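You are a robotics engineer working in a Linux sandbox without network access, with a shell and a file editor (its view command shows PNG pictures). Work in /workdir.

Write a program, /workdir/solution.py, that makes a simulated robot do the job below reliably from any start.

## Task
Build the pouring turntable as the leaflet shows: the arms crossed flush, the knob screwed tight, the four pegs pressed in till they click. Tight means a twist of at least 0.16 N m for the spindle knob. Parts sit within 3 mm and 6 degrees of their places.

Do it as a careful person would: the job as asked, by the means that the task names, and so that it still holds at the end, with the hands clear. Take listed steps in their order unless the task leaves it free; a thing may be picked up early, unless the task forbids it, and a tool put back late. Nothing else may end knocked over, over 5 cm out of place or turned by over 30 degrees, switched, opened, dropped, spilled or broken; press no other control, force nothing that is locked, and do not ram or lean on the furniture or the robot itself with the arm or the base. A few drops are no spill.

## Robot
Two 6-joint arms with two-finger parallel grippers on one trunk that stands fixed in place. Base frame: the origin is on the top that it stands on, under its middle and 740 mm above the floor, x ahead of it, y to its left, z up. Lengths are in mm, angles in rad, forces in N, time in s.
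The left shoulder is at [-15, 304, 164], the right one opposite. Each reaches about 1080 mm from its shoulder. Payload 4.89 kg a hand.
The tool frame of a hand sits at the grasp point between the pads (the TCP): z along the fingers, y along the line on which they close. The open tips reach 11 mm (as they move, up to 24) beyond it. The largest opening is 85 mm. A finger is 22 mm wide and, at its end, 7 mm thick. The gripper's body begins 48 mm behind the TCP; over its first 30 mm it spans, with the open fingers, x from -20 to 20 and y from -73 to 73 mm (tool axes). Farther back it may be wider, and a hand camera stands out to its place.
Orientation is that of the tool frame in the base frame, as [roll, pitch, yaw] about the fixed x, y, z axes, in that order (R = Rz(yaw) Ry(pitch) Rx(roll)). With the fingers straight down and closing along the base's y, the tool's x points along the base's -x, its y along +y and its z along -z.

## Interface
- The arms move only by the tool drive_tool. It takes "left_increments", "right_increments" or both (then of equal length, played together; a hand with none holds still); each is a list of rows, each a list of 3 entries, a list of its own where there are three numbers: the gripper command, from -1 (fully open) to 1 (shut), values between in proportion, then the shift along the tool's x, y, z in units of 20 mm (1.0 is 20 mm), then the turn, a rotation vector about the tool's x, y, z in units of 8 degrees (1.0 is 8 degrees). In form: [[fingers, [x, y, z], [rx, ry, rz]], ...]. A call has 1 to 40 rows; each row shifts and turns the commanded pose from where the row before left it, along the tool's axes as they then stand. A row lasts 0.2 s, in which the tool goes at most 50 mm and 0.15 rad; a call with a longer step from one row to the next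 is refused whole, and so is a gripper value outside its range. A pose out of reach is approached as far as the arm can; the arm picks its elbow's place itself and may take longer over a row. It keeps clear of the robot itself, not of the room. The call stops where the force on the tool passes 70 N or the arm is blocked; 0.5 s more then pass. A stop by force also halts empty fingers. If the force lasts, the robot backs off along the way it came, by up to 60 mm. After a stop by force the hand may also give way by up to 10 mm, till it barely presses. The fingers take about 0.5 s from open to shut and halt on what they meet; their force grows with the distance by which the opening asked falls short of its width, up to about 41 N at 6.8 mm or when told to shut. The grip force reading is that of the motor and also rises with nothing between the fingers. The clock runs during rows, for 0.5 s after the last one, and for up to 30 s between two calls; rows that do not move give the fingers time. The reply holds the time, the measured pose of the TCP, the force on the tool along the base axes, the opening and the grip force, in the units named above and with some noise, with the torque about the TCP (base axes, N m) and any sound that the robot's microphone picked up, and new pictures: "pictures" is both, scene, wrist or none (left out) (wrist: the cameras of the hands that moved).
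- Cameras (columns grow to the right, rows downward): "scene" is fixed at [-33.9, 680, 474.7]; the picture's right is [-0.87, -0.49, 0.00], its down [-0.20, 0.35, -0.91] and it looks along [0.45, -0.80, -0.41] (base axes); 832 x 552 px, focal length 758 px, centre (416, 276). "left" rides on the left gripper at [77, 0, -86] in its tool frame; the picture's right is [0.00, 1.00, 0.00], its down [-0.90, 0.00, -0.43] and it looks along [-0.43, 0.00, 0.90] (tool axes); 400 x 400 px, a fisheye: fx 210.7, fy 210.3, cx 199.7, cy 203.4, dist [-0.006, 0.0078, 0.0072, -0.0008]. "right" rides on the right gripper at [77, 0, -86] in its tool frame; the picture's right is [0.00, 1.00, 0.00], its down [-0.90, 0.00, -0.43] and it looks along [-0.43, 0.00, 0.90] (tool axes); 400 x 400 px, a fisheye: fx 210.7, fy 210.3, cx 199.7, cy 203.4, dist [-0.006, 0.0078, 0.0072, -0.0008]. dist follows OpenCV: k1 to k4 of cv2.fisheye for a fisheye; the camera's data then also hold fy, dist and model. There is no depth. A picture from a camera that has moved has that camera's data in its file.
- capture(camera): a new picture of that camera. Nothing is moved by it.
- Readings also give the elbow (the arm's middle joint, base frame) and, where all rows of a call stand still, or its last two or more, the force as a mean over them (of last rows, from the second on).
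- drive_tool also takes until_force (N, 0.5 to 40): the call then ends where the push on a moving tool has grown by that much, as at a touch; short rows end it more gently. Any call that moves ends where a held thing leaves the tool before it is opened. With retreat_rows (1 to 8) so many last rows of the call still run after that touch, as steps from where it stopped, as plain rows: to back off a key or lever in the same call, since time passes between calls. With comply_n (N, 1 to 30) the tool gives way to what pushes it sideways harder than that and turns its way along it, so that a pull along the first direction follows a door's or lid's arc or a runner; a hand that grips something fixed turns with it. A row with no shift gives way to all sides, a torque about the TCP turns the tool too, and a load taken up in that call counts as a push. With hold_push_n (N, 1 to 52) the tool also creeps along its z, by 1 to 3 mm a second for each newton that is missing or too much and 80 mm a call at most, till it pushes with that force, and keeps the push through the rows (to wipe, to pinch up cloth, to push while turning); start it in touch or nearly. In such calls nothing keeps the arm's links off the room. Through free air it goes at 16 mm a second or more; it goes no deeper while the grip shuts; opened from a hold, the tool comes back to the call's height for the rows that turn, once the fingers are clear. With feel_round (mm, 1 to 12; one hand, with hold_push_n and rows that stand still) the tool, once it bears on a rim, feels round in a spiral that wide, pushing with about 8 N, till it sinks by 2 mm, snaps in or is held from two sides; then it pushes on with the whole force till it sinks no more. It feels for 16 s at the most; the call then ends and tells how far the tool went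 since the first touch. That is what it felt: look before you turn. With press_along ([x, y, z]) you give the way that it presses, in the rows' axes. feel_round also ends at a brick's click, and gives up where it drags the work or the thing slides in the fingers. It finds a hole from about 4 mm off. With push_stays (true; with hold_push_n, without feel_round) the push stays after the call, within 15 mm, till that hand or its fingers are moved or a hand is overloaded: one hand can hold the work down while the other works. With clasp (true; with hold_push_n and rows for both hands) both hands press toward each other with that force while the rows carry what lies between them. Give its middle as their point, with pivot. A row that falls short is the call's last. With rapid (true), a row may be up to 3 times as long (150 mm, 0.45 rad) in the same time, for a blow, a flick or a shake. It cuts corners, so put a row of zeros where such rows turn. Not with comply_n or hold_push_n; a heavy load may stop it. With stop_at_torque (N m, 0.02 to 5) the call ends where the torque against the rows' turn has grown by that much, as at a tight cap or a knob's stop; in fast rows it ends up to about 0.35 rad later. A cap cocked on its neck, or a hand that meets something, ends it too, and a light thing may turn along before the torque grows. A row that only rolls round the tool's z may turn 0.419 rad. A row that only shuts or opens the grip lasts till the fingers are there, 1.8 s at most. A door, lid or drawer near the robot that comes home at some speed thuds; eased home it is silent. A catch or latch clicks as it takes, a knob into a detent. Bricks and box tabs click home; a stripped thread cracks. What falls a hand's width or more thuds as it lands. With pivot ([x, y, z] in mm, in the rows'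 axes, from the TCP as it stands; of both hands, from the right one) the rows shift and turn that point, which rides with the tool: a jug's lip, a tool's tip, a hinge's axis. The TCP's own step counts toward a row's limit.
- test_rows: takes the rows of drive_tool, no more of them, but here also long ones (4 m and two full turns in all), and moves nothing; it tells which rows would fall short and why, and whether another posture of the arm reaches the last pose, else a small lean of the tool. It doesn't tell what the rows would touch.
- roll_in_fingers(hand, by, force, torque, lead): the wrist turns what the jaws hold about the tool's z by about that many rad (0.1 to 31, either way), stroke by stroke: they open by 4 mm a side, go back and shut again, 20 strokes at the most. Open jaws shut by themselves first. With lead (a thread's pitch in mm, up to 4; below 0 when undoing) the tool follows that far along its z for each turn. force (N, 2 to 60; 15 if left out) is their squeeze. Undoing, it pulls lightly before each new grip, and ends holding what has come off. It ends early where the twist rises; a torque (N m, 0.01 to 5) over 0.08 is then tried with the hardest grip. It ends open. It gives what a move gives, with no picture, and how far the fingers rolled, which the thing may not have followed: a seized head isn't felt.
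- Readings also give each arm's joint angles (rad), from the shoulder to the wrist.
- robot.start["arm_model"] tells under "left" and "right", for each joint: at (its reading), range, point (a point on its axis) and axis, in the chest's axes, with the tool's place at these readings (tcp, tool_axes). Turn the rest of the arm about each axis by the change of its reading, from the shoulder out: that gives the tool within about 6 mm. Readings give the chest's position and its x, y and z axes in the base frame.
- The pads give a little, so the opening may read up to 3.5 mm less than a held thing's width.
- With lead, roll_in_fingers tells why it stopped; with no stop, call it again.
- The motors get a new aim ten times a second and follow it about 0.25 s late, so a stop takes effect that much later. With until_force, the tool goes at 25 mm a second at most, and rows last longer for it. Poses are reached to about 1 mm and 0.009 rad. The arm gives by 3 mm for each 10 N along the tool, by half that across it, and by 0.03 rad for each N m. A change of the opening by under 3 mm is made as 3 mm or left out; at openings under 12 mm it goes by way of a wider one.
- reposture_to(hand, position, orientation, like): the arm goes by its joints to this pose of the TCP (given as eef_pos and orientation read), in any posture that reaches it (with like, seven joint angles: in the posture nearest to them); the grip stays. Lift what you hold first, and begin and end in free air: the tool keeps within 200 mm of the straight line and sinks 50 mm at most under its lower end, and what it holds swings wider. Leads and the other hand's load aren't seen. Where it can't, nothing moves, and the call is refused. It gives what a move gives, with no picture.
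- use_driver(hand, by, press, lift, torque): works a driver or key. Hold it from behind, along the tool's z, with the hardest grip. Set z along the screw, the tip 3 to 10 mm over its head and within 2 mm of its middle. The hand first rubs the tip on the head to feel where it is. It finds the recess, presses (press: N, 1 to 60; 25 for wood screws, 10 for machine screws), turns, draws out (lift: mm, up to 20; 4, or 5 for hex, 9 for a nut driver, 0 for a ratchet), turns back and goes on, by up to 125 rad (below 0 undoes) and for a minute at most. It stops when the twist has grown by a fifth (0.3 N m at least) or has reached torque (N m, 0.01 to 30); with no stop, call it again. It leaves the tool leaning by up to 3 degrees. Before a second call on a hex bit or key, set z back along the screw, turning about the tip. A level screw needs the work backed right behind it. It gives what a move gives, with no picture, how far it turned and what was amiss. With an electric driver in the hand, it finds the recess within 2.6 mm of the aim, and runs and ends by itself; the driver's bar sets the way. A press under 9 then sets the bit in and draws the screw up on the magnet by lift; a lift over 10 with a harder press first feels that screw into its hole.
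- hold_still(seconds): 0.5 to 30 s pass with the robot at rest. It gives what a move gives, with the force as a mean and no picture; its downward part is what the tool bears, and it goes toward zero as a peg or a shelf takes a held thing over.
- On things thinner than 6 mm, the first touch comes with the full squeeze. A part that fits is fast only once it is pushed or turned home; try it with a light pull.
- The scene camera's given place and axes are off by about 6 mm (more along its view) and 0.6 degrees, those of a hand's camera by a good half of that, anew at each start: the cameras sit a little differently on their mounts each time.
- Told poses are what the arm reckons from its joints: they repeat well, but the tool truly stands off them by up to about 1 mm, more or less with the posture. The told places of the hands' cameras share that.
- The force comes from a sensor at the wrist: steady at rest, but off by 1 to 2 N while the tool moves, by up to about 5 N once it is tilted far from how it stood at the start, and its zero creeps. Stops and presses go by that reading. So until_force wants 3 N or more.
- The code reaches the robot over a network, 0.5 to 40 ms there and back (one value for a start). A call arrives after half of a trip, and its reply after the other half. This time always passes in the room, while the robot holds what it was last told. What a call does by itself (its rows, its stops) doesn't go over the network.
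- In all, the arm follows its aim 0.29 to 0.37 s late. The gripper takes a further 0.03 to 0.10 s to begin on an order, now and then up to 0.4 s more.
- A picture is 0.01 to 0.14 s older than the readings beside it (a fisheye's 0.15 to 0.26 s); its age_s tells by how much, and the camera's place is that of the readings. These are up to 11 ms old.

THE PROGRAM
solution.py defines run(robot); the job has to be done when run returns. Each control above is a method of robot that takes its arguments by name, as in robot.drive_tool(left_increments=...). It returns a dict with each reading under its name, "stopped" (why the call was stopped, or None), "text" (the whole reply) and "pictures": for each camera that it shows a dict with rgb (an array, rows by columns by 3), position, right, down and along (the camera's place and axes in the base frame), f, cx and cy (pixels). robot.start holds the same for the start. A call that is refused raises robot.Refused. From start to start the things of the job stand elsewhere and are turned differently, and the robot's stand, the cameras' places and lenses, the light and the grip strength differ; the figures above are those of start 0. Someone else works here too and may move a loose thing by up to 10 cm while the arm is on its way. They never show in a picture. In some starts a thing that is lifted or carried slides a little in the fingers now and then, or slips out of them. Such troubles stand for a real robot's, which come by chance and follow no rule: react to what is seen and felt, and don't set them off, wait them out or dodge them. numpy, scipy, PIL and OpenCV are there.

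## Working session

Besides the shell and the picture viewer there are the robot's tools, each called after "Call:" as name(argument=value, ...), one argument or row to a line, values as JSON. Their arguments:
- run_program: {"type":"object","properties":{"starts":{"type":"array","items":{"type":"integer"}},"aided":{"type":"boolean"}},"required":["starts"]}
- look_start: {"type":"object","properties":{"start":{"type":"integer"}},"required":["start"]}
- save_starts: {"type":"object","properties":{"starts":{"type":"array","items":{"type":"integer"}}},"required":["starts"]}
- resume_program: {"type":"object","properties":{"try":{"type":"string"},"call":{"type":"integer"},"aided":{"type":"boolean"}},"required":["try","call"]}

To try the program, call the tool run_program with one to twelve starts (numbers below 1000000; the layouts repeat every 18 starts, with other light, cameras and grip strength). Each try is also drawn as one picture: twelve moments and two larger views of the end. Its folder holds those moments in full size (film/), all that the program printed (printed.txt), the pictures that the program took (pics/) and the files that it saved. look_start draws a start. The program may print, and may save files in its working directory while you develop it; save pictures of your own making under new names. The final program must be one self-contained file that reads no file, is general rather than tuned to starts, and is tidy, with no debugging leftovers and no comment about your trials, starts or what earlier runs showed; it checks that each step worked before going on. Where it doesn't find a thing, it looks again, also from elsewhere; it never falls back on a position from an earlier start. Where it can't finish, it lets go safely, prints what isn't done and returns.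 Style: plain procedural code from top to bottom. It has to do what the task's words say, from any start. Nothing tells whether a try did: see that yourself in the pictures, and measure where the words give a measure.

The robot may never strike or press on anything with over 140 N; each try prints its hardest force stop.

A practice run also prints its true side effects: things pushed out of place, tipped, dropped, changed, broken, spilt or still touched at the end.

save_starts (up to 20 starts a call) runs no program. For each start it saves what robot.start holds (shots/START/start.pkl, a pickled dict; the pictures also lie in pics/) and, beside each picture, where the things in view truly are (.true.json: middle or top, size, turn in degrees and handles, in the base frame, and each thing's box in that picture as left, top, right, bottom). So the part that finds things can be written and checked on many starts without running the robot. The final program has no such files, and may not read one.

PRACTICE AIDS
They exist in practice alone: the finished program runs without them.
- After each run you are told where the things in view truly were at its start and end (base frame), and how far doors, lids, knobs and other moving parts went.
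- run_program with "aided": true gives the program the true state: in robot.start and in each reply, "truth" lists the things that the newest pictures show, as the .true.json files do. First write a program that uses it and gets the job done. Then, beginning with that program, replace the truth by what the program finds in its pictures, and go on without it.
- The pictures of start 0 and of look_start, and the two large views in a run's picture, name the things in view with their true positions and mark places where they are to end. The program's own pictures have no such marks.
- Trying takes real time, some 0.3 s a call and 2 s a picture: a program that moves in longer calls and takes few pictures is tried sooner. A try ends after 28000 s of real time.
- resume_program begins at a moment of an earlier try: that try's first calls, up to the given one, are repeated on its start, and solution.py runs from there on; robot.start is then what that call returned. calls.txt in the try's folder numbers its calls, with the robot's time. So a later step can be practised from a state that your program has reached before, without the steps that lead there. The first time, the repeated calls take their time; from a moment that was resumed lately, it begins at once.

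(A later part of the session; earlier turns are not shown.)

```bash
cd /workdir; cat src/a_head.py src/b_vision.py
```

```text
"""Builds the pouring turntable with the left hand, guided by that hand's camera.

The right hand keeps out of the way, and helps only to turn over an arm that lies wrong way up.
A place is a 4 x 4 matrix in the base frame, in mm. A part's own frame lies at the middle of its
bounding box, with z up as the part sits in the finished turntable and x along an arm.
"""
import itertools

import cv2
import numpy as np
from scipy.optimize import least_squares
from scipy.spatial.transform import Rotation

BEARING, HUB, BLACK, TEAL, COLLAR = 'ball bearing', 'hub disc', 'black arm', 'teal arm', 'nylon collar'
FOOT, KNOB, PEG = 'foot', 'knob', 'peg'
ARMS = (BLACK, TEAL)

# The kit. Sizes are along x, y, z; a seat is the height of a part's middle in the turntable.
SIZE = {FOOT: (170, 170, 98), BEARING: (32, 32, 12), HUB: (56, 56, 16), BLACK: (260, 26, 16),
        TEAL: (260, 26, 16), COLLAR: (28, 28, 10), KNOB: (38, 38, 25), PEG: (18, 18, 34)}
SEAT = {BEARING: 40, HUB: 54, BLACK: 70, TEAL: 70, COLLAR: 83, KNOB: 101, PEG: 84}
SPINDLE_TOP = 98
ARM_TOP = 78
PEG_CIRCLE = 112
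NOTCH = 26.9
TRAY_FLOOR = 4
THREAD_PITCH = 1.25
LEAST_TURNS = 4
KNOB_TORQUE = 0.22

# Round bodies as (radius, z) of their rims, and the circles that show on a part as (x, radius, z).
RIMS = {FOOT: [(84.85, -49), (84.85, -37.6), (83.8, -36.6)], BEARING: [(16, -6), (16, 6)],
        HUB: [(28, -8), (28, 8)], COLLAR: [(14, -5), (14, 5)], KNOB: [(18.8, 0), (18.8, 10.5)],
        PEG: [(8.85, -5.8), (8.85, 14), (7.9, 16), (5.7, 17)]}
CIRCLES = {BEARING: [(0, 16, 6), (0, 13.35, 6), (0, 8.95, 6), (0, 6.15, 6)], HUB: [(0, 6.15, 8)],
           COLLAR: [(0, 14, 5), (0, 6.2, 5)],
           BLACK: [(-PEG_CIRCLE, 4.15, 8), (0, 6.15, 8), (PEG_CIRCLE, 4.15, 8)]}

# The teal arm has the black one's shape, with the notch below.
TURNED_OVER = np.array([1, -1, -1])

# Gripping: the TCP's height over a part's middle, and how far from its middle an arm is taken.
GRIP_HEIGHT = {BEARING: 19.5, HUB: 14.5, BLACK: 18, TEAL: 18, COLLAR: 20.5, KNOB: 22.5, PEG: 23}
ARM_GRIP = 32

# How much higher an arm is taken where a rim is in the fingers' way, and how far the hand may lean with it.
SHALLOW_GRIP = 9
MOST_LEAN = np.radians(25)

# Where the left hand holds out an arm for the right hand to turn over, and how steeply.
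HANDOVER = (280, 200, 150)
HANDOVER_SLOPE = np.radians(40)

# The TCP's height for crossing the work, and for crossing the leaflet while staying under the shelf.
TRAVEL = 170
OVER_LEAFLET = 290

# A hand beyond this x and within this y may stand behind the leaflet's top edge.
LEAFLET_X = 570
LEAFLET_Y = 380

# How a peg leans outward, in degrees: as it enters its hole, and as it is pressed, since the arm then dips.
PEG_LEAN = -14
PRESS_LEAN = 2.5

# The axes that the robot's arms swing about, and how far their wrists stand out sideways.
SWING_AXIS = {'left': np.array([60, 420]), 'right': np.array([60, -420])}
WRIST_OFFSET = 134

# The right arm's first joint when it is out of the way, and when it is about to help.
PARKED = -2.7
HELPING = 0.5

# Places of the hand (x, y, z, yaw) from which its camera covers the table.
LOOKOUTS = [(330, 0, 240, 0), (320, 270, 200, 0), (290, -300, 200, -np.pi / 2), (290, -120, 200, -np.pi / 2),
            (400, -200, 200, -np.pi / 2), (230, 60, 220, -np.pi / 2), (330, 170, 200, -np.pi / 2),
            (330, -420, 200, -np.pi / 2)]

# Where the hand ends, clear of the work.
REST = (330, 330, 220)

state = {}


class Unfinished(Exception):
    """A step can't be done."""


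# ---------------------------------------------------------------- geometry

def place(position=(0, 0, 0), turn=(0, 0, 0)):
    matrix = np.eye(4)
    matrix[:3, :3] = Rotation.from_rotvec(np.array(turn, float)).as_matrix()
    matrix[:3, 3] = position
    return matrix


def apply(matrix, points):
    return np.asarray(points, float) @ matrix[:3, :3].T + matrix[:3, 3]


def inverse(matrix):
    return np.linalg.inv(matrix)


def shifted(matrix, shift):
    return place(shift) @ matrix


def heading(matrix):
    return np.arctan2(matrix[1, 0], matrix[0, 0])


def levelled(matrix):
    return place(matrix[:3, 3], (0, 0, heading(matrix)))


def tilt(matrix):
    return np.arccos(np.clip(matrix[2, 2], -1, 1))


def circle(x, radius, z, count):
    angle = np.arange(count) * 2 * np.pi / count
    return np.stack([x + radius * np.cos(angle), radius * np.sin(angle), np.full(count, float(z))], 1)


def tool_place(reading, hand='left'):
    matrix = place(reading[hand + '_eef_pos'])
    matrix[:3, :3] = Rotation.from_euler('xyz', reading[hand + '_orientation']).as_matrix()
    return matrix


# ---------------------------------------------------------------- pictures

def told_mount(reading):
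    """The hand camera's place in the tool's frame, as the robot tells it."""
    picture = reading['pictures']['left']
    camera = place(picture['position'])
    axes = np.array([picture['right'], picture['down'], picture['along']], float).T
    camera[:3, :3] = Rotation.from_matrix(axes).as_matrix()
    return inverse(tool_place(reading)) @ camera


def table_colour(rgb):
    """The colour of the table, the brightest thing in a picture. Overexposed pixels don't count for its hue."""
    pixels = rgb[20:230, 20:380].reshape(-1, 3)
    sound = pixels[pixels.max(1) < 248]
    hue = np.median(sound[sound.sum(1) >= np.percentile(sound.sum(1), 80)], 0)
    return hue * np.percentile(pixels.sum(1), 75) / hue.sum()


def make_view(reading):
    """What is needed of a reply's hand picture: its lens, the tool, colours and gradients."""
    picture = reading['pictures']['left']
    rgb = cv2.GaussianBlur(np.asarray(picture['rgb'], np.float32), (0, 0), 0.6)
    if state['white'] is None:
        state['white'] = table_colour(rgb)
    slopes = [cv2.Scharr(rgb, -1, dx, 1 - dx, scale=1 / 32) for dx in (1, 0)]
    return {'lens': picture, 'rgb': rgb, 'slopes': slopes, 'tool': tool_place(reading),
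            'gap': reading['left_finger_gap']}


def camera_place(view, mount=None):
    return view['tool'] @ (state['mount'] if mount is None else mount)


def project(view, points, mount=None):
    local = apply(inverse(camera_place(view, mount)), points)
    lens = view['lens']
    off_axis = np.hypot(local[..., 0], local[..., 1]) + 1e-9
    angle = np.arctan2(off_axis, local[..., 2])
    bent = angle * (1 + sum(k * angle ** (2 * i + 2) for i, k in enumerate(lens['dist'])))
    return local[..., :2] * (bent / off_axis)[..., None] * [lens['f'], lens['fy']] + [lens['cx'], lens['cy']]


def in_sight(view, points):
    """Which points lie in the picture and not behind the gripper."""
    pixels = project(view, points)
    inside = (np.abs(pixels - 200).max(-1) < 195) & (np.linalg.norm(pixels - 200, axis=-1) < 212)
    to_tool = inverse(view['tool'])
    eye, local = apply(to_tool, camera_place(view)[:3, 3]), apply(to_tool, points)
    run = np.maximum(eye[0] - local[..., 0], 1e-6)
    for face in (12, 0, -12):
        share = (eye[0] - face) / run
        y, z = (eye[i] + share * (local[..., i] - eye[i]) for i in (1, 2))
        finger = (np.abs(y) > view['gap'] / 2 - 1.5) & (np.abs(y) < view['gap'] / 2 + 45 - z)
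        palm = z < np.where(np.abs(y) > 7, -25, -53)
        inside &= ~((share < 1.02) & (z < finger_reach(view['gap']) + 2) & (finger | palm))
    return inside


def finger_reach(opening):
    """How far the fingertips stand out beyond the TCP."""
    return np.interp(opening, [20, 40, 56, 70, 85], [24, 22.5, 20, 16.5, 11.5])


def sample(image, pixels):
    count = pixels.size // 2
    block = np.resize(pixels.astype(np.float32), (count // 256 + 1, 256, 2))
    return cv2.remap(image, block, None, cv2.INTER_CUBIC).reshape(-1, 3)[:count].reshape(*pixels.shape[:-1], 3)


def likeness(name, rgb):
    """How much a colour, taken against the table's, is that of the part: 0 to 1."""
    logs = np.log(np.maximum(rgb, 4) / state['white'])
    red, blue, light = logs[..., 0] - logs[..., 1], logs[..., 2] - logs[..., 1], logs.mean(-1)

    def ramp(value, none, full):
        return np.clip((value - none) / (full - none), 0, 1)

    grey = ramp(np.hypot(red + 0.03, blue - 0.05), 0.3, 0.18)
    if name == FOOT:
        return ramp(blue, 0.12, 0.2) * ramp(light, -0.25, -0.5) * ramp(red, -0.5, -0.3)
    if name == TEAL:
        return ramp(red, -0.25, -0.45) * ramp(blue, 0.35, 0.22)
    if name == HUB:
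        return ramp(blue, -0.25, -0.45) * ramp(red, 0.6, 0.45) * ramp(red, 0, 0.1)
    if name == PEG:
        return ramp(red, 0.35, 0.55) * ramp(blue, -0.1, -0.25)
    if name == BEARING:
        return ramp(red, 0.08, 0.3) * ramp(blue + 0.3 * red, -0.15, -0.02)
    if name == COLLAR:
        return grey * ramp(light, -1.0, 0.2)
    return grey * ramp(light, -0.4, -1.2)


def top_view(view, name, middle, half, step):
    """The part's likeness over a level square about middle, and that square's points."""
    ticks = np.arange(-half, half + step / 2, step)
    points = np.stack(np.broadcast_arrays(ticks[None, :], ticks[:, None], 0.0), -1) + middle
    seen = in_sight(view, points)
    return likeness(name, sample(view['rgb'], project(view, points))) * seen, seen, points


def candidates(view, name, middle, half):
    """The likeliest places of an upright part at middle's height, within half of middle."""
    length, width, _ = SIZE[name]
    step = 3 if width > 60 or name in ARMS else 1.5
    border = int((length / 2 + 12) / step)
    image, seen, points = top_view(view, name, middle, half + border * step, step)
    image, seen = image.astype(np.float32), seen.astype(np.float32)
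    y, x = np.mgrid[-border:border + 1, -border:border + 1] * step
    yaws = np.radians(np.arange(-90, 90, 3)) if name in ARMS else [0.0]
    scores = []
    for yaw in yaws:
        along, across = x * np.cos(yaw) + y * np.sin(yaw), y * np.cos(yaw) - x * np.sin(yaw)
        if name in ARMS:
            outside = np.maximum(np.abs(along) - length / 2, np.abs(across) - width / 2)
        else:
            outside = np.hypot(x, y) - width / 2
        body = (outside < -1) & ((np.hypot(x, y) > 7) | (name not in (BEARING, COLLAR)))
        zones = [body, (outside > 3) & (outside < 11)]
        if name == COLLAR:
            zones[1] = zones[1] + 12.0 * (np.hypot(x, y) < 4.5)
        means = []
        for zone in zones:
            kernel = (zone / zone.sum()).astype(np.float32)
            means.append(cv2.filter2D(image, -1, kernel) / np.maximum(cv2.filter2D(seen, -1, kernel), 0.6))
        scores.append((means[0] - means[1])[border:-border, border:-border])
    best, which = np.max(scores, 0), np.argmax(scores, 0)
    peaks = np.argwhere((best >= cv2.dilate(best, np.ones((9, 9)))) & (best > 0.08))
    peaks = sorted(map(tuple, peaks), key=lambda peak: -best[peak])[:6]
    return [place(points[border:, border:][peak], (0, 0, yaws[which[peak]])) for peak in peaks]


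# ---------------------------------------------------------------- fitting a part's edges

def edge_points(name, eye):
    """Points on the edges that show from eye, and the edges' directions, in the part's frame."""
    if name == TEAL:
        return [values * TURNED_OVER for values in edge_points(BLACK, eye * TURNED_OVER)]
    half = np.array(SIZE[name]) / 2
    if name == BLACK:
        corners = np.array([(x, y, z) for x in (-1, 1) for y in (-1, 1) for z in (-1, 1)]) * half
    else:
        corners = np.vstack([circle(0, radius, z, 8 if name == KNOB else 72) for radius, z in RIMS[name]])
    look = corners.mean(0) - eye
    side = np.linalg.svd(look[None])[2][1:]
    flat = (corners - eye) @ side.T / ((corners - eye) @ look)[:, None]
    loop = corners[cv2.convexHull((flat * 1e5).astype(np.float32), returnPoints=False).ravel()]
    steps = np.roll(loop, -1, 0) - loop
    ends = np.cumsum(np.linalg.norm(steps, axis=1))
    count = 120 if half[0] > 60 else 56
    stations = (np.arange(count) + 0.5) * ends[-1] / count
    index = np.searchsorted(ends, stations)
    directions = [steps[index] / np.linalg.norm(steps[index], axis=1)[:, None]]
    points = [loop[index] + steps[index] - directions[0] * (ends[index] - stations)[:, None]]
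    if name in (BEARING, COLLAR):
        points, directions = [points[0][::3]], [directions[0][::3]]
    for x, radius, z in CIRCLES.get(name, []) if abs(eye[2]) > half[2] + 0.2 * np.hypot(*eye[:2]) else []:
        points.append(circle(x, radius, np.sign(eye[2]) * z, 24))
        directions.append(np.cross([0, 0, 1], circle(0, 1, 0, 24)))
    walls = (-NOTCH / 2, NOTCH / 2)
    if name == BLACK and eye[2] > half[2]:
        points.append([(x, y, half[2]) for x in walls for y in np.linspace(-10, 10, 8)])
        directions.append([(0, 1, 0)] * 16)
    if name == BLACK and abs(eye[1]) > 1.5 * abs(eye[2]):
        points.append([(x, np.sign(eye[1]) * half[1], z) for x in walls for z in np.linspace(2, 7, 8)])
        directions.append([(0, 0, 1)] * 16)
    points = np.vstack(points)
    if name == BLACK:
        points[(np.abs(points[:, 0]) < NOTCH / 2) & (points[:, 2] > 0), 2] = 0
    return points, np.vstack(directions)


def edge_normals(view, points, directions):
    """The pixels of points on edges, and the edges' normals in the picture."""
    pixels = project(view, points)
    along = project(view, points + 0.1 * directions) - pixels
    return pixels, along[:, ::-1] * [1, -1] / (np.linalg.norm(along, axis=1)[:, None] + 1e-9)


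def edge_strength(view, pixels, normals):
    """The colour's slope across the edges, less that along them, at rows of pixels for each."""
    right, down = (sample(slope, pixels) for slope in view['slopes'])
    x, y = normals[:, None, :1], normals[:, None, 1:]
    return np.linalg.norm(right * x + down * y, axis=-1), np.linalg.norm(right * y - down * x, axis=-1)


def match_edges(view, name, where, reach, search=0):
    """Pairs the edge points with the picture's edges within reach, after the best common shift."""
    points, directions = edge_points(name, apply(inverse(where), camera_place(view)[:3, 3]))
    keep = in_sight(view, apply(where, points))
    if name in ARMS and KNOB not in state['to do']:
        keep &= np.abs(points[:, 0]) > 30
    points = points[keep]
    pixels, normals = edge_normals(view, apply(where, points), directions[keep] @ where[:3, :3].T)
    if len(points) < 12:
        return points[:0], pixels[:0], normals[:0], np.zeros(0, bool)
    if search:
        shifts = np.mgrid[-search:search + 1, -search:search + 1].reshape(2, -1).T
        across, along = edge_strength(view, pixels[:, None] + shifts, normals)
        score = (np.maximum(across - along, 0) / (across + 8)).mean(0)
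        pixels = pixels + shifts[np.argmax(score - 0.002 * np.linalg.norm(shifts, axis=1))]
    offsets = np.arange(-reach - 0.25, reach + 0.3, 0.25)
    across, along = edge_strength(view, pixels[:, None] + offsets[:, None] * normals[:, None], normals)
    peak = (across[:, 1:-1] >= across[:, :-2]) & (across[:, 1:-1] > across[:, 2:])
    merit = peak * across[:, 1:-1] / (across[:, 1:-1] + 8) * np.exp(-0.3 * (offsets[1:-1] / reach) ** 2)
    rows, best = np.arange(len(points)), merit.argmax(1) + 1
    before, top, after = (across[rows, best + i] for i in (-1, 0, 1))
    offset = offsets[best] + 0.125 * np.clip((before - after) / (before - 2 * top + after - 1e-9), -1, 1)
    clear = peak[rows, best - 1] & (top > 3) & (top > 1.3 * along[rows, best])
    return points, pixels + offset[:, None] * normals, normals, clear


def edge_errors(view, where, match, mount=None):
    points, pixels, normals, _ = match
    return ((project(view, apply(where, points), mount) - pixels) * normals).sum(1)


def fit(name, guess, views, slack, search=5):
    """The place near guess that best explains the edges, and the share of them that it explains.

    slack tells how far the place may shift along and turn about level axes that follow its heading.
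    """
    slack, change, where = np.array(slack, float), np.zeros(6), guess
    free, level = slack > 0, levelled(guess)
    lean = inverse(level) @ guess

    def moved(values):
        change[free] = values * slack[free]
        return level @ place(change[:3], change[3:]) @ lean

    def errors(values):
        found = np.concatenate([edge_errors(view, moved(values), match)[match[3]]
                                for view, match in zip(views, matches)])
        softened = np.sign(found) * scale * np.sqrt(np.log1p((found / scale) ** 2))
        return np.concatenate([softened / (0.08 * np.sqrt(len(found))), values])

    values = np.zeros(free.sum())
    for reach, scale, shift in ((2.5, 1.5, search), (2.0, 0.6, 0), (1.25, 0.35, 0)):
        matches = [match_edges(view, name, where, reach, shift) for view in views]
        if sum(match[3].sum() for match in matches) < 12:
            return guess, 0.0
        values = least_squares(errors, values, max_nfev=25, xtol=1e-4, ftol=1e-4).x
        where = moved(values)
    good = [match[3] & (np.abs(edge_errors(view, where, match)) < 0.8) for view, match in zip(views, matches)]
    return where, float(np.concatenate(good).mean())


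def slid_along(view, name, where, reach):
    """An arm's place shifted along it to where its holes and ends show best."""
    points, directions = edge_points(name, apply(inverse(where), camera_place(view)[:3, 3]))
    crosswise = np.abs(directions[:, 0]) < 0.98
    shifts = np.arange(-reach, reach + 0.1, 0.5)[:, None] * [1, 0, 0]
    tried = apply(where, points[crosswise] + shifts[:, None]).reshape(-1, 3)
    pixels, normals = edge_normals(view, tried, np.tile(directions[crosswise] @ where[:3, :3].T, (len(shifts), 1)))
    across, along = edge_strength(view, pixels[:, None], normals)
    scores = (np.maximum(across - along, 0) / (across + 5))[:, 0] * in_sight(view, tried)
    return where @ place(shifts[scores.reshape(len(shifts), -1).mean(1).argmax()])


def coloured(view, name, where):
    """The mean likeness over the part's upper face."""
    if name in ARMS:
        points = apply(shifted(where, (0, 0, SIZE[name][2] / 2)), np.linspace([-100, 0, 0], [100, 0, 0], 20))
    else:
        radius, z = RIMS[name][-1]
        points = apply(where, circle(0, 0.7 * radius, z, 20))
    points = points[in_sight(view, points)]
    return float(likeness(name, sample(view['rgb'], project(view, points))).mean()) if len(points) > 3 else 0.0


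def fit_mount(views, foot, depth):
    """How the hand camera sits on the tool, from views of the foot's rim and a guess of depth.

    Gives the edges' mean error in pixels (1 at most), the camera's place in the tool's frame and the foot's place.
    """
    scale = np.array([3, 3, 5, 0.01, 0.01, 0.01, 10, 10])
    told = told_mount(state['robot'].start)

    def places(values):
        values = values * scale
        return told @ place(values[:3], values[3:6]), shifted(foot, [*values[6:], 0])

    def errors(values):
        mount, where = places(values)
        found = [edge_errors(view, where, match, mount)[match[3]] for view, match in zip(views, matches)]
        return np.concatenate(found + [0.3 * values])

    values = np.array([0, 0, depth, 0, 0, 0, 0, 0]) / scale
    for reach, search in ((3, 10), (2.5, 0), (1.5, 0)):
        state['mount'], where = places(values)
        matches = [match_edges(view, FOOT, where, reach, search) for view in views]
        values = least_squares(errors, values, loss='soft_l1', f_scale=0.3).x
    mount, where = places(values)
    misses = [np.where(match[3], edge_errors(view, where, match, mount), 1) for view, match in zip(views, matches)]
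    return float(np.minimum(np.abs(np.concatenate(misses)), 1).mean()), mount, where
```

```bash
cd /workdir; cat src/c_motion.py src/d_find.py
```

```text
# ---------------------------------------------------------------- moving

def tool():
    return tool_place(state['reading'])


def down(position, yaw, lean=0.0):
    """A place of the tool with the fingers down. At yaw 0 the camera is on the robot's side."""
    return place(position, (0, 0, yaw)) @ np.diag([-1.0, 1, -1, 1]) @ place(turn=(0, lean, 0))


def at_height(where, z):
    return shifted(where, (0, 0, z - where[2, 3]))


def wrap(angle, period=2 * np.pi):
    return (angle + period / 2) % period - period / 2


def hand_yaw(where):
    return np.arctan2(-where[0, 1], where[1, 1])


def wrist_angle(where):
    """The left arm's last joint with the hand at a place."""
    x, y = where[:2, 3] - SWING_AXIS['left']
    return wrap(hand_yaw(where) - np.arctan2(y, x) - np.arcsin(WRIST_OFFSET / np.hypot(x, y)))


def grip_command(opening):
    return float(np.clip(1 - 2 * opening / 85, -1, 1))


def rows_through(start, goals, opening, step, turn=0.14, hand='left'):
    """Rows along straight lines through the goals, turning the way that the wrist's range allows."""
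    rows = []
    for goal in goals:
        spin = wrap(hand_yaw(goal) - hand_yaw(start))
        if hand == 'left':
            spin += 2 * np.pi * round((wrist_angle(goal) - wrist_angle(start) - spin) / (2 * np.pi))
        rest = Rotation.from_matrix((inverse(place(turn=(0, 0, spin)) @ start) @ goal)[:3, :3]).as_rotvec()
        shift = goal[:3, 3] - start[:3, 3]
        count = int(np.ceil(max(np.linalg.norm(shift) / step, (abs(spin) + np.linalg.norm(rest)) / turn, 1)))
        before = start
        for share in np.arange(1, count + 1) / count:
            after = place(turn=(0, 0, share * spin)) @ start @ place(turn=share * rest)
            after[:3, 3] = start[:3, 3] + share * shift
            change, before = inverse(before) @ after, after
            rotation = Rotation.from_matrix(change[:3, :3]).as_rotvec(degrees=True)
            rows.append([grip_command(opening), (change[:3, 3] / 20).tolist(), (rotation / 8).tolist()])
        start = goal
    return rows


def move(goals, opening=None, step=40, rest=1, loaded=False, **options):
    """Drives the left hand through the goals and rests for some rows; gives the last reply.

    A loaded hand stands off its aim, so it goes on from that aim and not from where it is.
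    """
    if opening is not None:
        state['opening'] = opening
    start = state['aim'] if loaded else tool()
    rows = rows_through(start, goals, state['opening'], step)
    rows += [[grip_command(state['opening']), [0, 0, 0], [0, 0, 0]]] * rest
    for first in range(0, len(rows), 40):
        last = first + 40 >= len(rows)
        asked = {key: value for key, value in options.items() if last or key != 'pictures'}
        state['reading'] = state['robot'].drive_tool(left_increments=rows[first:first + 40], **asked)
        if state['reading']['stopped']:
            break
    ended_early = state['reading']['stopped'] or 'hold_push_n' in options
    state['aim'] = tool() if ended_early else (goals[-1] if goals else start)
    return state['reading']


def distance(first, second):
    return np.linalg.norm(first[:3, 3] - second[:3, 3])


def look(goals=(), rest=2, **options):
    """Goes through the goals, lets the hand come to rest and gives its camera's view."""
    reading = move(list(goals), rest=rest, pictures='wrist', **options)
    if 'left' not in (reading['pictures'] or {}):
        reading = {**reading, 'pictures': state['robot'].capture(camera='left')['pictures']}
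    return make_view(reading)


def way_to(goal):
    """Goals that lead the hand to a place at a height that clears everything on the table."""
    here = tool()
    if np.linalg.norm(here[:2, 3] - goal[:2, 3]) < 8 and abs(wrap(hand_yaw(here) - hand_yaw(goal))) < 0.2:
        return [goal]
    height = max(TRAVEL, min(here[2, 3], goal[2, 3]))
    return ([at_height(here, height)] * int(here[2, 3] < height - 5)
            + [at_height(goal, height)] * int(goal[2, 3] < height - 5) + [goal])


def reachable(goals):
    if any(abs(wrist_angle(goal)) > 2.9 for goal in goals):
        return False
    rows = rows_through(tool(), goals, state['opening'], step=120, turn=0.5)
    return 'would fall short' not in state['robot'].test_rows(left_increments=rows[:40])['text']


def move_right(goals, opening=85, step=48, rest=0):
    """Drives the right hand through the goals; tells whether it got there."""
    rows = rows_through(tool_place(state['reading'], 'right'), goals, opening, step, hand='right')
    rows += [[grip_command(opening), [0, 0, 0], [0, 0, 0]]] * rest
    for first in range(0, len(rows), 40):
        state['reading'] = state['robot'].drive_tool(right_increments=rows[first:first + 40])
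        if state['reading']['stopped']:
            return False
    return True


def way_out(hand):
    """Goals that bring a hand which stands behind the leaflet's top edge over it to the front."""
    start = tool_place(state['reading'], hand)
    if start[0, 3] < LEAFLET_X or abs(start[1, 3]) > LEAFLET_Y:
        return []
    raised = at_height(start, max(start[2, 3], OVER_LEAFLET))
    return [raised, shifted(raised, (LEAFLET_X - 50 - start[0, 3], 0, 0))]


def swing_right_arm(last):
    """Swings the right arm round, fingers down, till its first joint stands at an angle."""
    start = tool_place(state['reading'], 'right')
    first = state['reading']['right_joint angles'][0]
    goals = [down((*start[:2, 3], 235), hand_yaw(start))]
    for angle in np.linspace(first, last, 11)[1:]:
        xy = SWING_AXIS['right'] + apply(place(turn=(0, 0, angle)), (430, WRIST_OFFSET, 0))[:2]
        goals.append(down((*xy, 235), hand_yaw(start) + angle - first))
    move_right(goals)


# ---------------------------------------------------------------- finding things

def lookout(spot, **options):
    return look(way_to(down(spot[:3], spot[3])), **options)


def view_middle(view, z):
    """The point at height z in the middle of the picture's free part."""
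    eye = camera_place(view)
    ray = eye[:3, :3] @ (0, -0.3, 1)
    return eye[:3, 3] + ray * (z - eye[2, 3]) / ray[2]


def best_fit(name, guesses, view, slack, search):
    """The best of the fits from some guesses; the knob's eight corners may point any way."""
    if name == KNOB:
        guesses = [guess @ place(turn=(0, 0, turn)) for guess in guesses for turn in np.radians([0, 15, 30])]
        slack = (*slack[:5], 0.2)
    return max((fit(name, guess, [view], slack, search) for guess in guesses), key=lambda result: result[1])


def fit_in_plane(name, guess, view, search=5):
    """Fits a part that has guess's height and lean, within some pixels of guess."""
    if name not in ARMS:
        return best_fit(name, [guess], view, (5, 5, 0, 0, 0, 0), search)
    slack = (5, 5, 0, 0, 0, 0.06)
    best, level = (guess, 0.0), levelled(guess)
    for side, turn in itertools.product((0, -7, 7), (0, -0.05, 0.05)):
        where = fit(name, level @ place((0, side, 0), (0, 0, turn)) @ inverse(level) @ guess, [view], slack, search)[0]
        found = fit(name, slid_along(view, name, where, 16 * search), [view], slack, 0)
        best = max(best, found, key=lambda result: result[1])
        if best[1] > 0.8:
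            break
    return best


def fit_loose(name, guess, view, search=5):
    """Fits a part near guess: lying as guess does, or else askew or on its side if that explains much more."""
    where, quality = fit_in_plane(name, guess, view, search)
    if quality > 0.8 or coloured(view, name, where) < 0.15:
        return where, quality
    level = levelled(where)
    ray = camera_place(view)[:3, 3] - level[:3, 3]
    leans = circle(0, 0.3, 0, 6)
    if name in ARMS:
        leans = [(roll, 0, 0) for roll in (-0.75, -0.3, 0.3, 0.75)] + [(0, -0.08, 0), (0, 0.08, 0)]
    guesses = [shifted(level, ray * rise / ray[2]) @ place(turn=lean) for rise in (0, 8, 20) for lean in leans]
    on_side = at_height(levelled(guess), TRAY_FLOOR + SIZE[name][1] / 2)
    fits = [fit_in_plane(name, on_side @ place(turn=(roll, 0, 0)), view, search)
            for roll in (-np.pi / 2, np.pi / 2) if name in ARMS]
    slack = (5, 5, 6, 0.2, 0.05, 0.06) if name in ARMS else (5, 5, 6, 0.2, 0.2, 0)
    fits.append(best_fit(name, [where] + guesses + [result[0] for result in fits], view, slack, search))
    askew = max(fits, key=lambda result: result[1])
    return askew if askew[1] > max(quality + 0.12, 0.7) and askew[0][2, 3] > 0 else (where, quality)


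def spot_parts(view, name, floor):
    """The places of the parts of one kind that show in a view, the surest first."""
    height = SIZE[name][2]
    top = RIMS[name][-1][1] if name in RIMS else height / 2
    found = []
    for guess in candidates(view, name, view_middle(view, floor + height / 2 + top), 200):
        fitting = fit_loose if name == state['to do'][0] and not found else fit_in_plane
        where, quality = fitting(name, shifted(guess, (0, 0, -top)), view)
        if quality > 0.62 and coloured(view, name, where) > (0.3 if name in ARMS else 0.6):
            found.append((quality, where))
    kept = []
    for _, where in sorted(found, key=lambda item: -item[0]):
        if all(distance(where, other) > 12 for other in kept):
            kept.append(where)
    return kept


def note_parts(view):
    """Takes in where the loose parts lie that show in a view."""
    for name in dict.fromkeys(state['to do']):
        found = [where for where in spot_parts(view, name, 7 if name == PEG else TRAY_FLOOR)
                 if np.linalg.norm(where[:2, 3] - state['foot'][:2, 3]) > 20]
        if name == PEG:
            found += [old for old in state['loose'][name] if all(distance(old, new) > 12 for new in found)]
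        if found:
            state['loose'][name] = found if name == PEG else found[:1]


def find_part(name):
    """Takes a part's place from the notes, or else looks for it, beginning near where it was last seen."""
    near = state['last seen'].get(name, LOOKOUTS[1 if name in ARMS else 2][:2])
    for spot in sorted(LOOKOUTS, key=lambda spot: np.linalg.norm(np.subtract(spot[:2], near))):
        if state['loose'][name]:
            break
        note_parts(lookout(spot, opening=85))
    if not state['loose'][name]:
        raise Unfinished(f"the {name} can't be found")
    where = state['loose'][name].pop(0)
    state['last seen'][name] = where[:2, 3]
    return where


def find_foot():
    for spot in LOOKOUTS:
        view = lookout(spot)
        for guess in candidates(view, FOOT, view_middle(view, 12), 200):
            where, quality = fit(FOOT, at_height(guess, 49), [view], (10, 10, 10, 0, 0, 0))
            if quality > 0.6 and coloured(view, FOOT, where) > 0.4:
                state['foot'] = at_height(where, 49)
                return
    raise Unfinished("the foot can't be found")


def calibrate_camera():
    """Looks at the foot from all round to learn how the camera sits on the hand."""
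    for _ in range(3):
        state['mount'] = told_mount(state['robot'].start)
        find_foot()
        views = []
        for yaw, lean, reach, side in ((0, 0, 120, 0), (-1, 0, 200, 0), (-1.6, -0.35, 125, 0), (-2, 0.3, 150, 0),
                                       (-3, 0, 125, 0), (-2, 0, 125, 50), (-1, 0, 125, -50), (0, 0, 200, 0),
                                       (1, 0, 130, 0)):
            goal = down((*state['foot'][:2, 3], 0), yaw, lean) @ place((0, side, -reach))
            views.append(look([goal]))
        fits = [fit_mount(views, state['foot'], depth) for depth in (-9, -6, -3, 0, 3, 6, 9)]
        error, state['mount'], state['foot'] = min(fits, key=lambda result: result[0])
        if error < 0.28:
            return
    raise Unfinished("the hand's camera can't be calibrated")


def see_foot(view):
    """Brings the foot's place up to date; tells whether it shows where it was."""
    where, quality = fit(FOOT, state['foot'], [view], (4, 4, 0, 0, 0, 0), 6)
    if quality > 0.45:
        state['foot'] = where
    return quality > 0.45
```

```bash
cd /workdir; cat src/e_steps.py
```

```text
# ---------------------------------------------------------------- picking up

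def grip_at(name, where, yaw):
    """The tool's place for taking a part. The hand leans with an arm and has its middle under the camera."""
    if name not in ARMS:
        return down(where[:3, 3], yaw) @ place((0, 0, -GRIP_HEIGHT[name]))
    up = max((sign * where[:3, axis] for sign in (-1, 1) for axis in (1, 2)), key=lambda normal: normal[2])
    lean = np.cross((0, 0, 1), up)
    lean *= min(np.arccos(min(up[2], 1)), MOST_LEAN) / (np.linalg.norm(lean) + 1e-9)
    return place(where[:3, 3], lean) @ down((0, 0, 0), yaw) @ place((-ARM_GRIP, 0, -GRIP_HEIGHT[name]))


def finger_room(name, where, yaw):
    """How far each open finger would stay from the other loose parts."""
    fingers = apply(grip_at(name, where, yaw), [(0, side * (SIZE[name][1] / 2 + 13), 0) for side in (-1, 1)])
    room = np.full(2, 25.0)
    for other, places in state['loose'].items():
        for there in places:
            if distance(there, where) > 10:
                local = np.abs(apply(inverse(there), fingers)[:, :2])
                local[:, 0] = np.maximum(local[:, 0] - (SIZE[other][0] - SIZE[other][1]) / 2, 0)
                room = np.minimum(room, np.linalg.norm(local, axis=1) - SIZE[other][1] / 2 - 13)
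    return room


def choose_yaw(name, where, avoid):
    """A heading of the hand that reaches the part and leaves the fingers room."""
    if name in ARMS:
        yaws = [wrap(heading(where), np.pi), wrap(heading(where), np.pi) - np.pi]
    else:
        yaws = sorted(np.radians(np.arange(-255, 105, 15)),
                      key=lambda yaw: 6 * abs(yaw + np.pi / 2) - min(*finger_room(name, where, yaw), 15))
    period = 2 * np.pi if name in ARMS else np.pi
    yaws = sorted(yaws, key=lambda yaw: sum(abs(wrap(yaw - bad, period)) < 0.5 for bad in avoid))
    for yaw in yaws:
        grip = grip_at(name, where, yaw)
        if reachable(way_to(shifted(grip, (0, 0, 45))) + [grip]):
            return yaw
    raise Unfinished(f'the {name} lies out of reach')


def gripping(name):
    narrowest = SIZE[name][2 if name in ARMS else 1]
    return state['opening'] == 0 and narrowest - 5.5 < state['reading']['left_finger_gap'] < SIZE[name][1] + 3.5


def in_tool(name, view, where):
    """A part's place in the tool's frame, with its x turned as near to the hand's heading as its shape allows."""
    held = inverse(view['tool']) @ where
    turn = heading(down((0, 0, 0), 0) @ held)
    return held @ place(turn=(0, 0, (wrap(turn, np.pi) if name in ARMS else 0) - turn))


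def let_go(name):
    move([], opening=SIZE[name][1] + 14, rest=3)
    move([tool() @ place((0, 0, -20)), down((*tool()[:2, 3], 150), hand_yaw(tool()))], step=20, rest=0)


def draw_clear(where, yaw):
    """Spreads the fingers in the black arm's notch and draws it away from what lies close beside it."""
    room = finger_room(BLACK, where, yaw)
    away = grip_at(BLACK, where, yaw)[:3, 1] * 15 * np.sign(room[1] - room[0])
    notch = down(where[:3, 3], wrap(yaw, np.pi) - np.pi / 2) @ place((0, 0, -finger_reach(0) - 2.5))
    move(way_to(shifted(notch, (0, 0, 20))), opening=0)
    if not move([notch], step=5, rest=0, until_force=6)['stopped']:
        move([], opening=NOTCH - 9, rest=3)
        move([shifted(tool(), away)], step=4, until_force=10)
        move([], opening=0, rest=3)
    move([shifted(tool(), (0, 0, 45))])


def reach_round(name, where, blocked):
    """Brings the open fingers down round a part; gives its place if they are ready to close on it.

    blocked lists the hand's headings at which something was in the way.
    """
    yaw = choose_yaw(name, where, blocked)
    upright = grip_at(name, levelled(where), yaw)
    state['taken at'].setdefault(name, upright)
    above = look(way_to(shifted(upright, (0, 0, 45))), opening=SIZE[name][1] + (7 if blocked else 14))
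    where, quality = fit_loose(name, where, above, 10)
    if quality < 0.55 or coloured(above, name, where) < 0.15:
        return None
    if name in ARMS:
        yaw += wrap(heading(where) - yaw, np.pi)
    grip = grip_at(name, where, yaw)
    move([grip @ place((0, 0, -35))], rest=0)
    short = SHALLOW_GRIP if name in ARMS and len(blocked) > 1 else 0
    if move([grip @ place((0, 0, -short))], step=10, rest=0, until_force=8)['stopped']:
        blocked.append(yaw)
        move([tool() @ place((0, 0, -2))])
    near = look()
    where, quality = fit_loose(name, where, near, 3)
    raised = fit(name, where, [above, near], (3, 3, 3, 0, 0, 0), 0)[0]
    if abs(raised[2, 3] - where[2, 3]) > 2.5:
        where, quality = fit_in_plane(name, raised, near, 3)
    off = apply(inverse(tool()), grip_at(name, where, yaw)[:3, 3])
    centred = quality > 0.45 and np.linalg.norm(off[:2]) < 3
    if centred and off[2] < 2.5 + SHALLOW_GRIP * (len(blocked) > 1):
        return where
    move([tool() @ place((0, 0, -45))])
    if centred and name == BLACK and len(blocked) > 1 and min(finger_room(name, where, yaw)) < 0:
        draw_clear(where, yaw)
        blocked.clear()
    elif quality > 0.45:
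        state['loose'][name].insert(0, where)
    return None


def righting_turn(name, view, held):
    """How far a gripped arm has to be turned about its length to lie right way up."""
    upright = view['tool'] @ down(held[:3, 3], 0)
    on_side = view['gap'] < np.mean(SIZE[name][1:])
    handicaps = {-np.pi / 2: 0, np.pi / 2: 0} if on_side else {0: 0, np.pi: 0.08}
    return max(handicaps, key=lambda turn: fit_in_plane(name, upright @ place(turn=(-turn, 0, 0)), view, 2)[1]
               - handicaps[turn])


def turn_over(name, held, turn):
    """Has the right hand take a held arm by its end and turn it about its length; then sets it down."""
    move(way_to(down((*HANDOVER[:2], TRAVEL), np.pi / 2)) + [down(HANDOVER, np.pi / 2, HANDOVER_SLOPE)], step=25)
    end = tool() @ place(held[:3, 3] + (SIZE[name][0] / 2 - 11, 0, 0), (0, -np.pi / 2, 0))
    swing_right_arm(HELPING)
    move_right([end @ place((0, 0, -100)), end @ place((0, 0, -45))], opening=50, step=25)
    if gripping(name) and move_right([end], opening=50, step=8, rest=1) and move_right([], opening=0, rest=5):
        if state['reading']['right_finger_gap'] > SIZE[name][2] - 5:
            move([], opening=56, rest=3)
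            move_right([end @ place(turn=(0, 0, part)) for part in np.linspace(0, turn, 28)], opening=0, rest=2)
            move([], opening=0, rest=5)
    move_right([], opening=50, rest=4)
    move_right([tool_place(state['reading'], 'right') @ place((0, 0, -100))], opening=50, step=20)
    put_back(name)
    swing_right_arm(PARKED)


def pick_up(name):
    """Takes a part and lifts it a little; gives its place in the tool's frame.

    A part that lies askew, wrong way up or hemmed in is first laid properly where it came from.
    """
    blocked = []
    for _ in range(12):
        where = reach_round(name, find_part(name), blocked)
        if where is None:
            continue
        view = look(opening=0, rest=4)
        if not gripping(name) or view['gap'] > SIZE[name][1] + 1.2:
            blocked.append(hand_yaw(tool()))
            let_go(name)
            continue
        held = in_tool(name, view, fit_in_plane(name, where, view, 4)[0])
        turn = righting_turn(name, view, held) if name in ARMS else 0
        deep = held[2, 3] < GRIP_HEIGHT[name] + 4 or distance(tool(), state['taken at'][name]) < 15
        ready = deep and tilt(where) < 0.04 and not turn
        if ready:
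            state['taken at'][name] = tool()
        move([shifted(tool(), (0, 0, 20))], step=8, rest=0)
        if ready and gripping(name):
            return held
        if turn and gripping(name):
            turn_over(name, held, turn)
        else:
            put_back(name)
        blocked.clear()
    raise Unfinished(f"the {name} can't be picked up")


def see_held(name, view, held):
    """The part's place in the tool's frame, and whether it shows well. An arm that slides also dips."""
    before = view['tool'] @ held
    guesses = [shifted(before, (0, 0, -slide)) @ place(turn=(0, np.radians(dip) * (name in ARMS), 0))
               for slide, dip in ((0, 0), (2, -2), (4, -4), (6, -6), (-1.5, 3), (-3, 6))]
    where, quality = best_fit(name, guesses, view, (0.4, 0.4, 1.2, 0.003, 0.015, 0.01), 0)
    if quality < 0.6 or abs(where[2, 3] - before[2, 3]) < 1.3:
        where, quality = best_fit(name, [before], view, (1, 1, 0, 0, 0, 0.02), 0)
    return (in_tool(name, view, where) if quality > 0.5 else held), gripping(name) and quality > 0.5


def put_back(name):
    """Sets a held part down again where it was taken from; one that is stuck stays where it is."""
    if gripping(name) and not move([at_height(tool(), TRAVEL)], step=5, rest=0, until_force=15)['stopped']:
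        move(way_to(shifted(state['taken at'][name], (0, 0, 30))))
        move([state['taken at'][name]], step=5, rest=0, until_force=4)
        state['last seen'][name] = tool()[:2, 3]
    let_go(name)


# ---------------------------------------------------------------- the spindle

def on_spindle(z, yaw):
    return place((*state['foot'][:2, 3], z), (0, 0, yaw))


def carrying(held, where):
    """The tool's place that brings a held part to where."""
    return where @ inverse(held)


def see_arm(name, view, yaw):
    """An arm's place on the spindle, looked for about a heading and then all round; None if it doesn't show."""
    for span in (9, 90):
        guesses = [on_spindle(SEAT[name], yaw + turn) for turn in np.radians(np.arange(-span, span + 1, 3))]
        guesses = [guess for guess in guesses if coloured(view, name, guess) > 0.3]
        if guesses:
            where, quality = best_fit(name, guesses, view, (0.4, 0.4, 0.5, 0.005, 0.015, 0.06), 0)
            if quality > 0.45:
                return where
    return None


def hover_over_spindle(name, held, yaw):
    """Holds a part just over the spindle; gives its place in the tool's frame, or None if the grip is lost."""
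    top = SPINDLE_TOP + SIZE[name][2] / 2
    for _ in range(3):
        view = look(way_to(carrying(held, on_spindle(top + 25, yaw))))
        held, well_held = see_held(name, view, held)
        if not well_held:
            return None
        if not see_foot(view):
            find_foot()
            continue
        black = see_arm(BLACK, view, state['cross']) if name == TEAL else None
        if black is not None:
            state['cross'] = heading(black)
            yaw += wrap(state['cross'] + np.pi / 2 - yaw, np.pi)
        held, well_held = see_held(name, look([carrying(held, on_spindle(top + 6, yaw))]), held)
        move([carrying(held, on_spindle(top + 2, yaw))])
        return held if well_held else None
    raise Unfinished("the foot doesn't stay in sight")


def over_seat(name, held):
    return (tool() @ held)[2, 3] - SEAT[name]


def lower(name, held, force):
    """Lowers a held part toward its seat till it touches."""
    move([shifted(tool(), (0, 0, -4 - over_seat(name, held)))], step=2.5, rest=0, until_force=force)


def slide_down(name, held):
    """Works a part down the spindle, feeling round where it catches; gives its place in the tool's frame."""
    for attempt, force in enumerate((4, 7, 4, 4, 4)):
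        if attempt > 1:
            move([], rest=3, hold_push_n=6, feel_round=3)
        lower(name, held, force)
        held = see_held(name, look(), held)[0]
        if over_seat(name, held) < 2 or not gripping(name):
            break
    return held


def shows_seated(name, yaw):
    """Looks whether a part lies at its seat; one that shows higher up the spindle is noted as loose."""
    view = look(way_to(down(on_spindle(150, 0)[:3, 3], yaw)))
    see_foot(view)
    guesses = [on_spindle(z, yaw) for z in np.arange(SEAT[name], SPINDLE_TOP + 14, 3)]
    where, quality = best_fit(name, guesses, view, (0.5, 0.5, 2, 0, 0, 0.06 * (name in ARMS)), 0)
    if quality < 0.6 or coloured(view, name, where) < 0.3:
        return False
    if where[2, 3] > SEAT[name] + 2.5:
        state['loose'][name] = [where]
    return where[2, 3] <= SEAT[name] + 2.5


def thread_on(name):
    """Takes a ring or an arm and slides it down the spindle; tells whether it lies at its seat."""
    yaw = {BLACK: state['cross'], TEAL: state['cross'] + np.pi / 2}.get(name, -np.pi / 2)
    held = pick_up(name)
    for _ in range(3):
        held = hover_over_spindle(name, held, yaw)
        if held is None:
            break
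        held = slide_down(name, held)
        if not gripping(name):
            break
        if over_seat(name, held) < 2:
            let_go(name)
            return True
        move([shifted(tool(), (0, 0, SPINDLE_TOP + 25 - SEAT[name] - over_seat(name, held)))], step=8)
    put_back(name)
    return shows_seated(name, yaw)


def screw_on_knob():
    """Takes the knob, sets it on the thread and screws it down; tells whether it is tight."""
    yaw = -np.pi / 4
    held = hover_over_spindle(KNOB, pick_up(KNOB), yaw)
    if held is None:
        put_back(KNOB)
        shows_seated(KNOB, yaw)
        return False
    lower(KNOB, held, 4)
    turns = 0
    for _ in range(6):
        state['reading'] = state['robot'].roll_in_fingers(hand='left', by=12, lead=THREAD_PITCH, torque=KNOB_TORQUE)
        turns += state['reading']['fingers rolled'] / (2 * np.pi)
        tight = 'rose to the torque' in state['reading']['text']
        if tight:
            break
    let_go(KNOB)
    if not tight or (turns < LEAST_TURNS and not shows_seated(KNOB, yaw)):
        raise Unfinished("the knob doesn't screw down tight")
    return True


# ---------------------------------------------------------------- the pegs

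def hole_place(arm, yaw):
    """The top of the arm's end hole toward a heading, with x pointing outward."""
    flip = np.pi * (abs(wrap(heading(arm) - yaw)) > np.pi / 2)
    top = arm @ place(turn=(0, 0, flip)) @ place((PEG_CIRCLE, 0, SIZE[BLACK][2] / 2))
    return place((*top[:2, 3], ARM_TOP), (0, 0, heading(top)))


def peg_over(hole, held, out, z, lean):
    """The tool's place with the peg's tip out and z from the hole, its top leaning outward."""
    peg = hole @ place((out, 0, z), (0, np.radians(lean), 0)) @ place((0, 0, SIZE[PEG][2] / 2))
    return carrying(held, peg)


def choose_twist(hole, held):
    """A turn of the hand about the peg with which the arm reaches the hole."""
    for angle in np.radians([0, 25, -25, 50, -50]):
        twist = place(turn=(0, 0, angle))
        goals = [peg_over(hole, held @ twist, 0, z, lean) for z, lean in ((24, 0), (-7, PEG_LEAN), (-20, PRESS_LEAN))]
        if reachable(way_to(goals[0]) + goals[1:]):
            return twist
    raise Unfinished("a peg's hole is out of reach")


def tip_depth(held):
    return ARM_TOP - apply(tool() @ held, (0, 0, -SIZE[PEG][2] / 2))[2]


def force_in(frame):
    return frame[:3, :3].T @ state['reading']['left_force']


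def enter_hole(hole, held):
    """Dips the leaning stem's edge into the hole, slides it to the wall and rights it."""
    move([peg_over(hole, held, 2.5, 6, PEG_LEAN)], step=8, rest=2)
    zero = force_in(hole)
    move([peg_over(hole, held, 2.5, -5, PEG_LEAN)], step=3, rest=0)
    for out in np.arange(1.2, -2.5, -0.7):
        move([peg_over(hole, held, out, -6.5, PEG_LEAN)], loaded=True, rest=2)
        if force_in(hole)[0] - zero[0] > 3.5:
            break
    move([peg_over(hole, held, out + 0.6 * share, -6.5 - 2.5 * share, PEG_LEAN + (PRESS_LEAN - PEG_LEAN) * share)
          for share in np.linspace(0, 1, 8)[1:]], loaded=True)
    move([peg_over(hole, held, out + 1, -18, PRESS_LEAN)], step=2, loaded=True, rest=0, until_force=4)
    move([], rest=2)
    return tip_depth(held) - 0.45 * (force_in(hole)[2] - zero[2]) > 8.5


def press_home():
    """Presses the peg down step by step; tells whether it clicked."""
    for _ in range(12):
        reading = move([shifted(state['aim'], (0, 0, -2))], loaded=True, rest=2)
        if 'snap' in reading['text']:
            return True
        if reading['left_force'][2] > 24:
            break
    return False


def find_hole(quarter, view=None):
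    """The hole at a quarter of the cross, brought up to date by a view if its arm shows there."""
    name, yaw = ARMS[quarter % 2], state['cross'] + quarter * np.pi / 2
    arm = None if view is None else see_arm(name, view, yaw)
    if arm is not None:
        state['cross'] += wrap(heading(arm) - yaw, np.pi)
    return hole_place(on_spindle(SEAT[name], yaw) if arm is None else arm, yaw)


def set_peg(quarter):
    """Takes a peg and presses it into the hole at a quarter of the cross; tells whether it clicked."""
    held = pick_up(PEG)
    for _ in range(8):
        expected = find_hole(quarter)
        twist = choose_twist(expected, held)
        view = look(way_to(peg_over(expected, held @ twist, 0, 24, 0)))
        held, well_held = see_held(PEG, view, held)
        if not well_held:
            break
        if not see_foot(view):
            find_foot()
            continue
        hole = find_hole(quarter, view)
        if distance(hole, expected) > 15:
            continue
        if enter_hole(hole, held @ twist) and press_home():
            move([shifted(state['aim'], (0, 0, 16))], step=3, loaded=True)
            let_go(PEG)
            return True
        move([shifted(state['aim'], (0, 0, 30))], step=5, loaded=True, rest=0)
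    put_back(PEG)
    return False


def check_pegs():
    """Looks from above whether all four pegs stand in their holes."""
    for yaw in (-np.pi / 2, 0, -np.pi / 2):
        view = look(way_to(down((*state['foot'][:2, 3], 220), yaw) @ place((-35, 0, 0))), opening=85)
        if not see_foot(view):
            find_foot()
        elif all(coloured(view, PEG, at_height(find_hole(quarter, view), SEAT[PEG])) > 0.5 for quarter in range(4)):
            return
    raise Unfinished('not all of the pegs show in their holes')


# ---------------------------------------------------------------- the job

def fit_part(name):
    """One go at the next part; tells whether it then sits in its place."""
    if name == PEG:
        return set_peg(len(state['to do']) - 2)
    return screw_on_knob() if name == KNOB else thread_on(name)


def build():
    move(way_out('left'), step=15)
    move(way_to(down(LOOKOUTS[0][:3], 0)))
    move_right(way_out('right'), step=15)
    swing_right_arm(PARKED)
    calibrate_camera()
    while state['to do']:
        name = state['to do'][0]
        if not any(fit_part(name) for _ in range(6)):
            raise Unfinished(f"the {name} doesn't go into its place")
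        state['to do'].pop(0)
    check_pegs()


def run(robot):
    order = [BEARING, HUB, BLACK, TEAL, COLLAR, KNOB, PEG, PEG, PEG, PEG]
    state.update({'robot': robot, 'reading': robot.start, 'opening': 85, 'white': None, 'cross': -np.pi / 4,
                  'to do': order, 'loose': {name: [] for name in order}, 'last seen': {}, 'taken at': {}})
    try:
        build()
    except (Unfinished, robot.Refused) as trouble:
        print(f'Not finished: {trouble}.')
        if state['to do']:
            print(f"Still to fit: {', '.join(state['to do'])}.")
        if state['to do'] and gripping(state['to do'][0]):
            put_back(state['to do'][0])
    move(way_to(down(REST, 0)))
```

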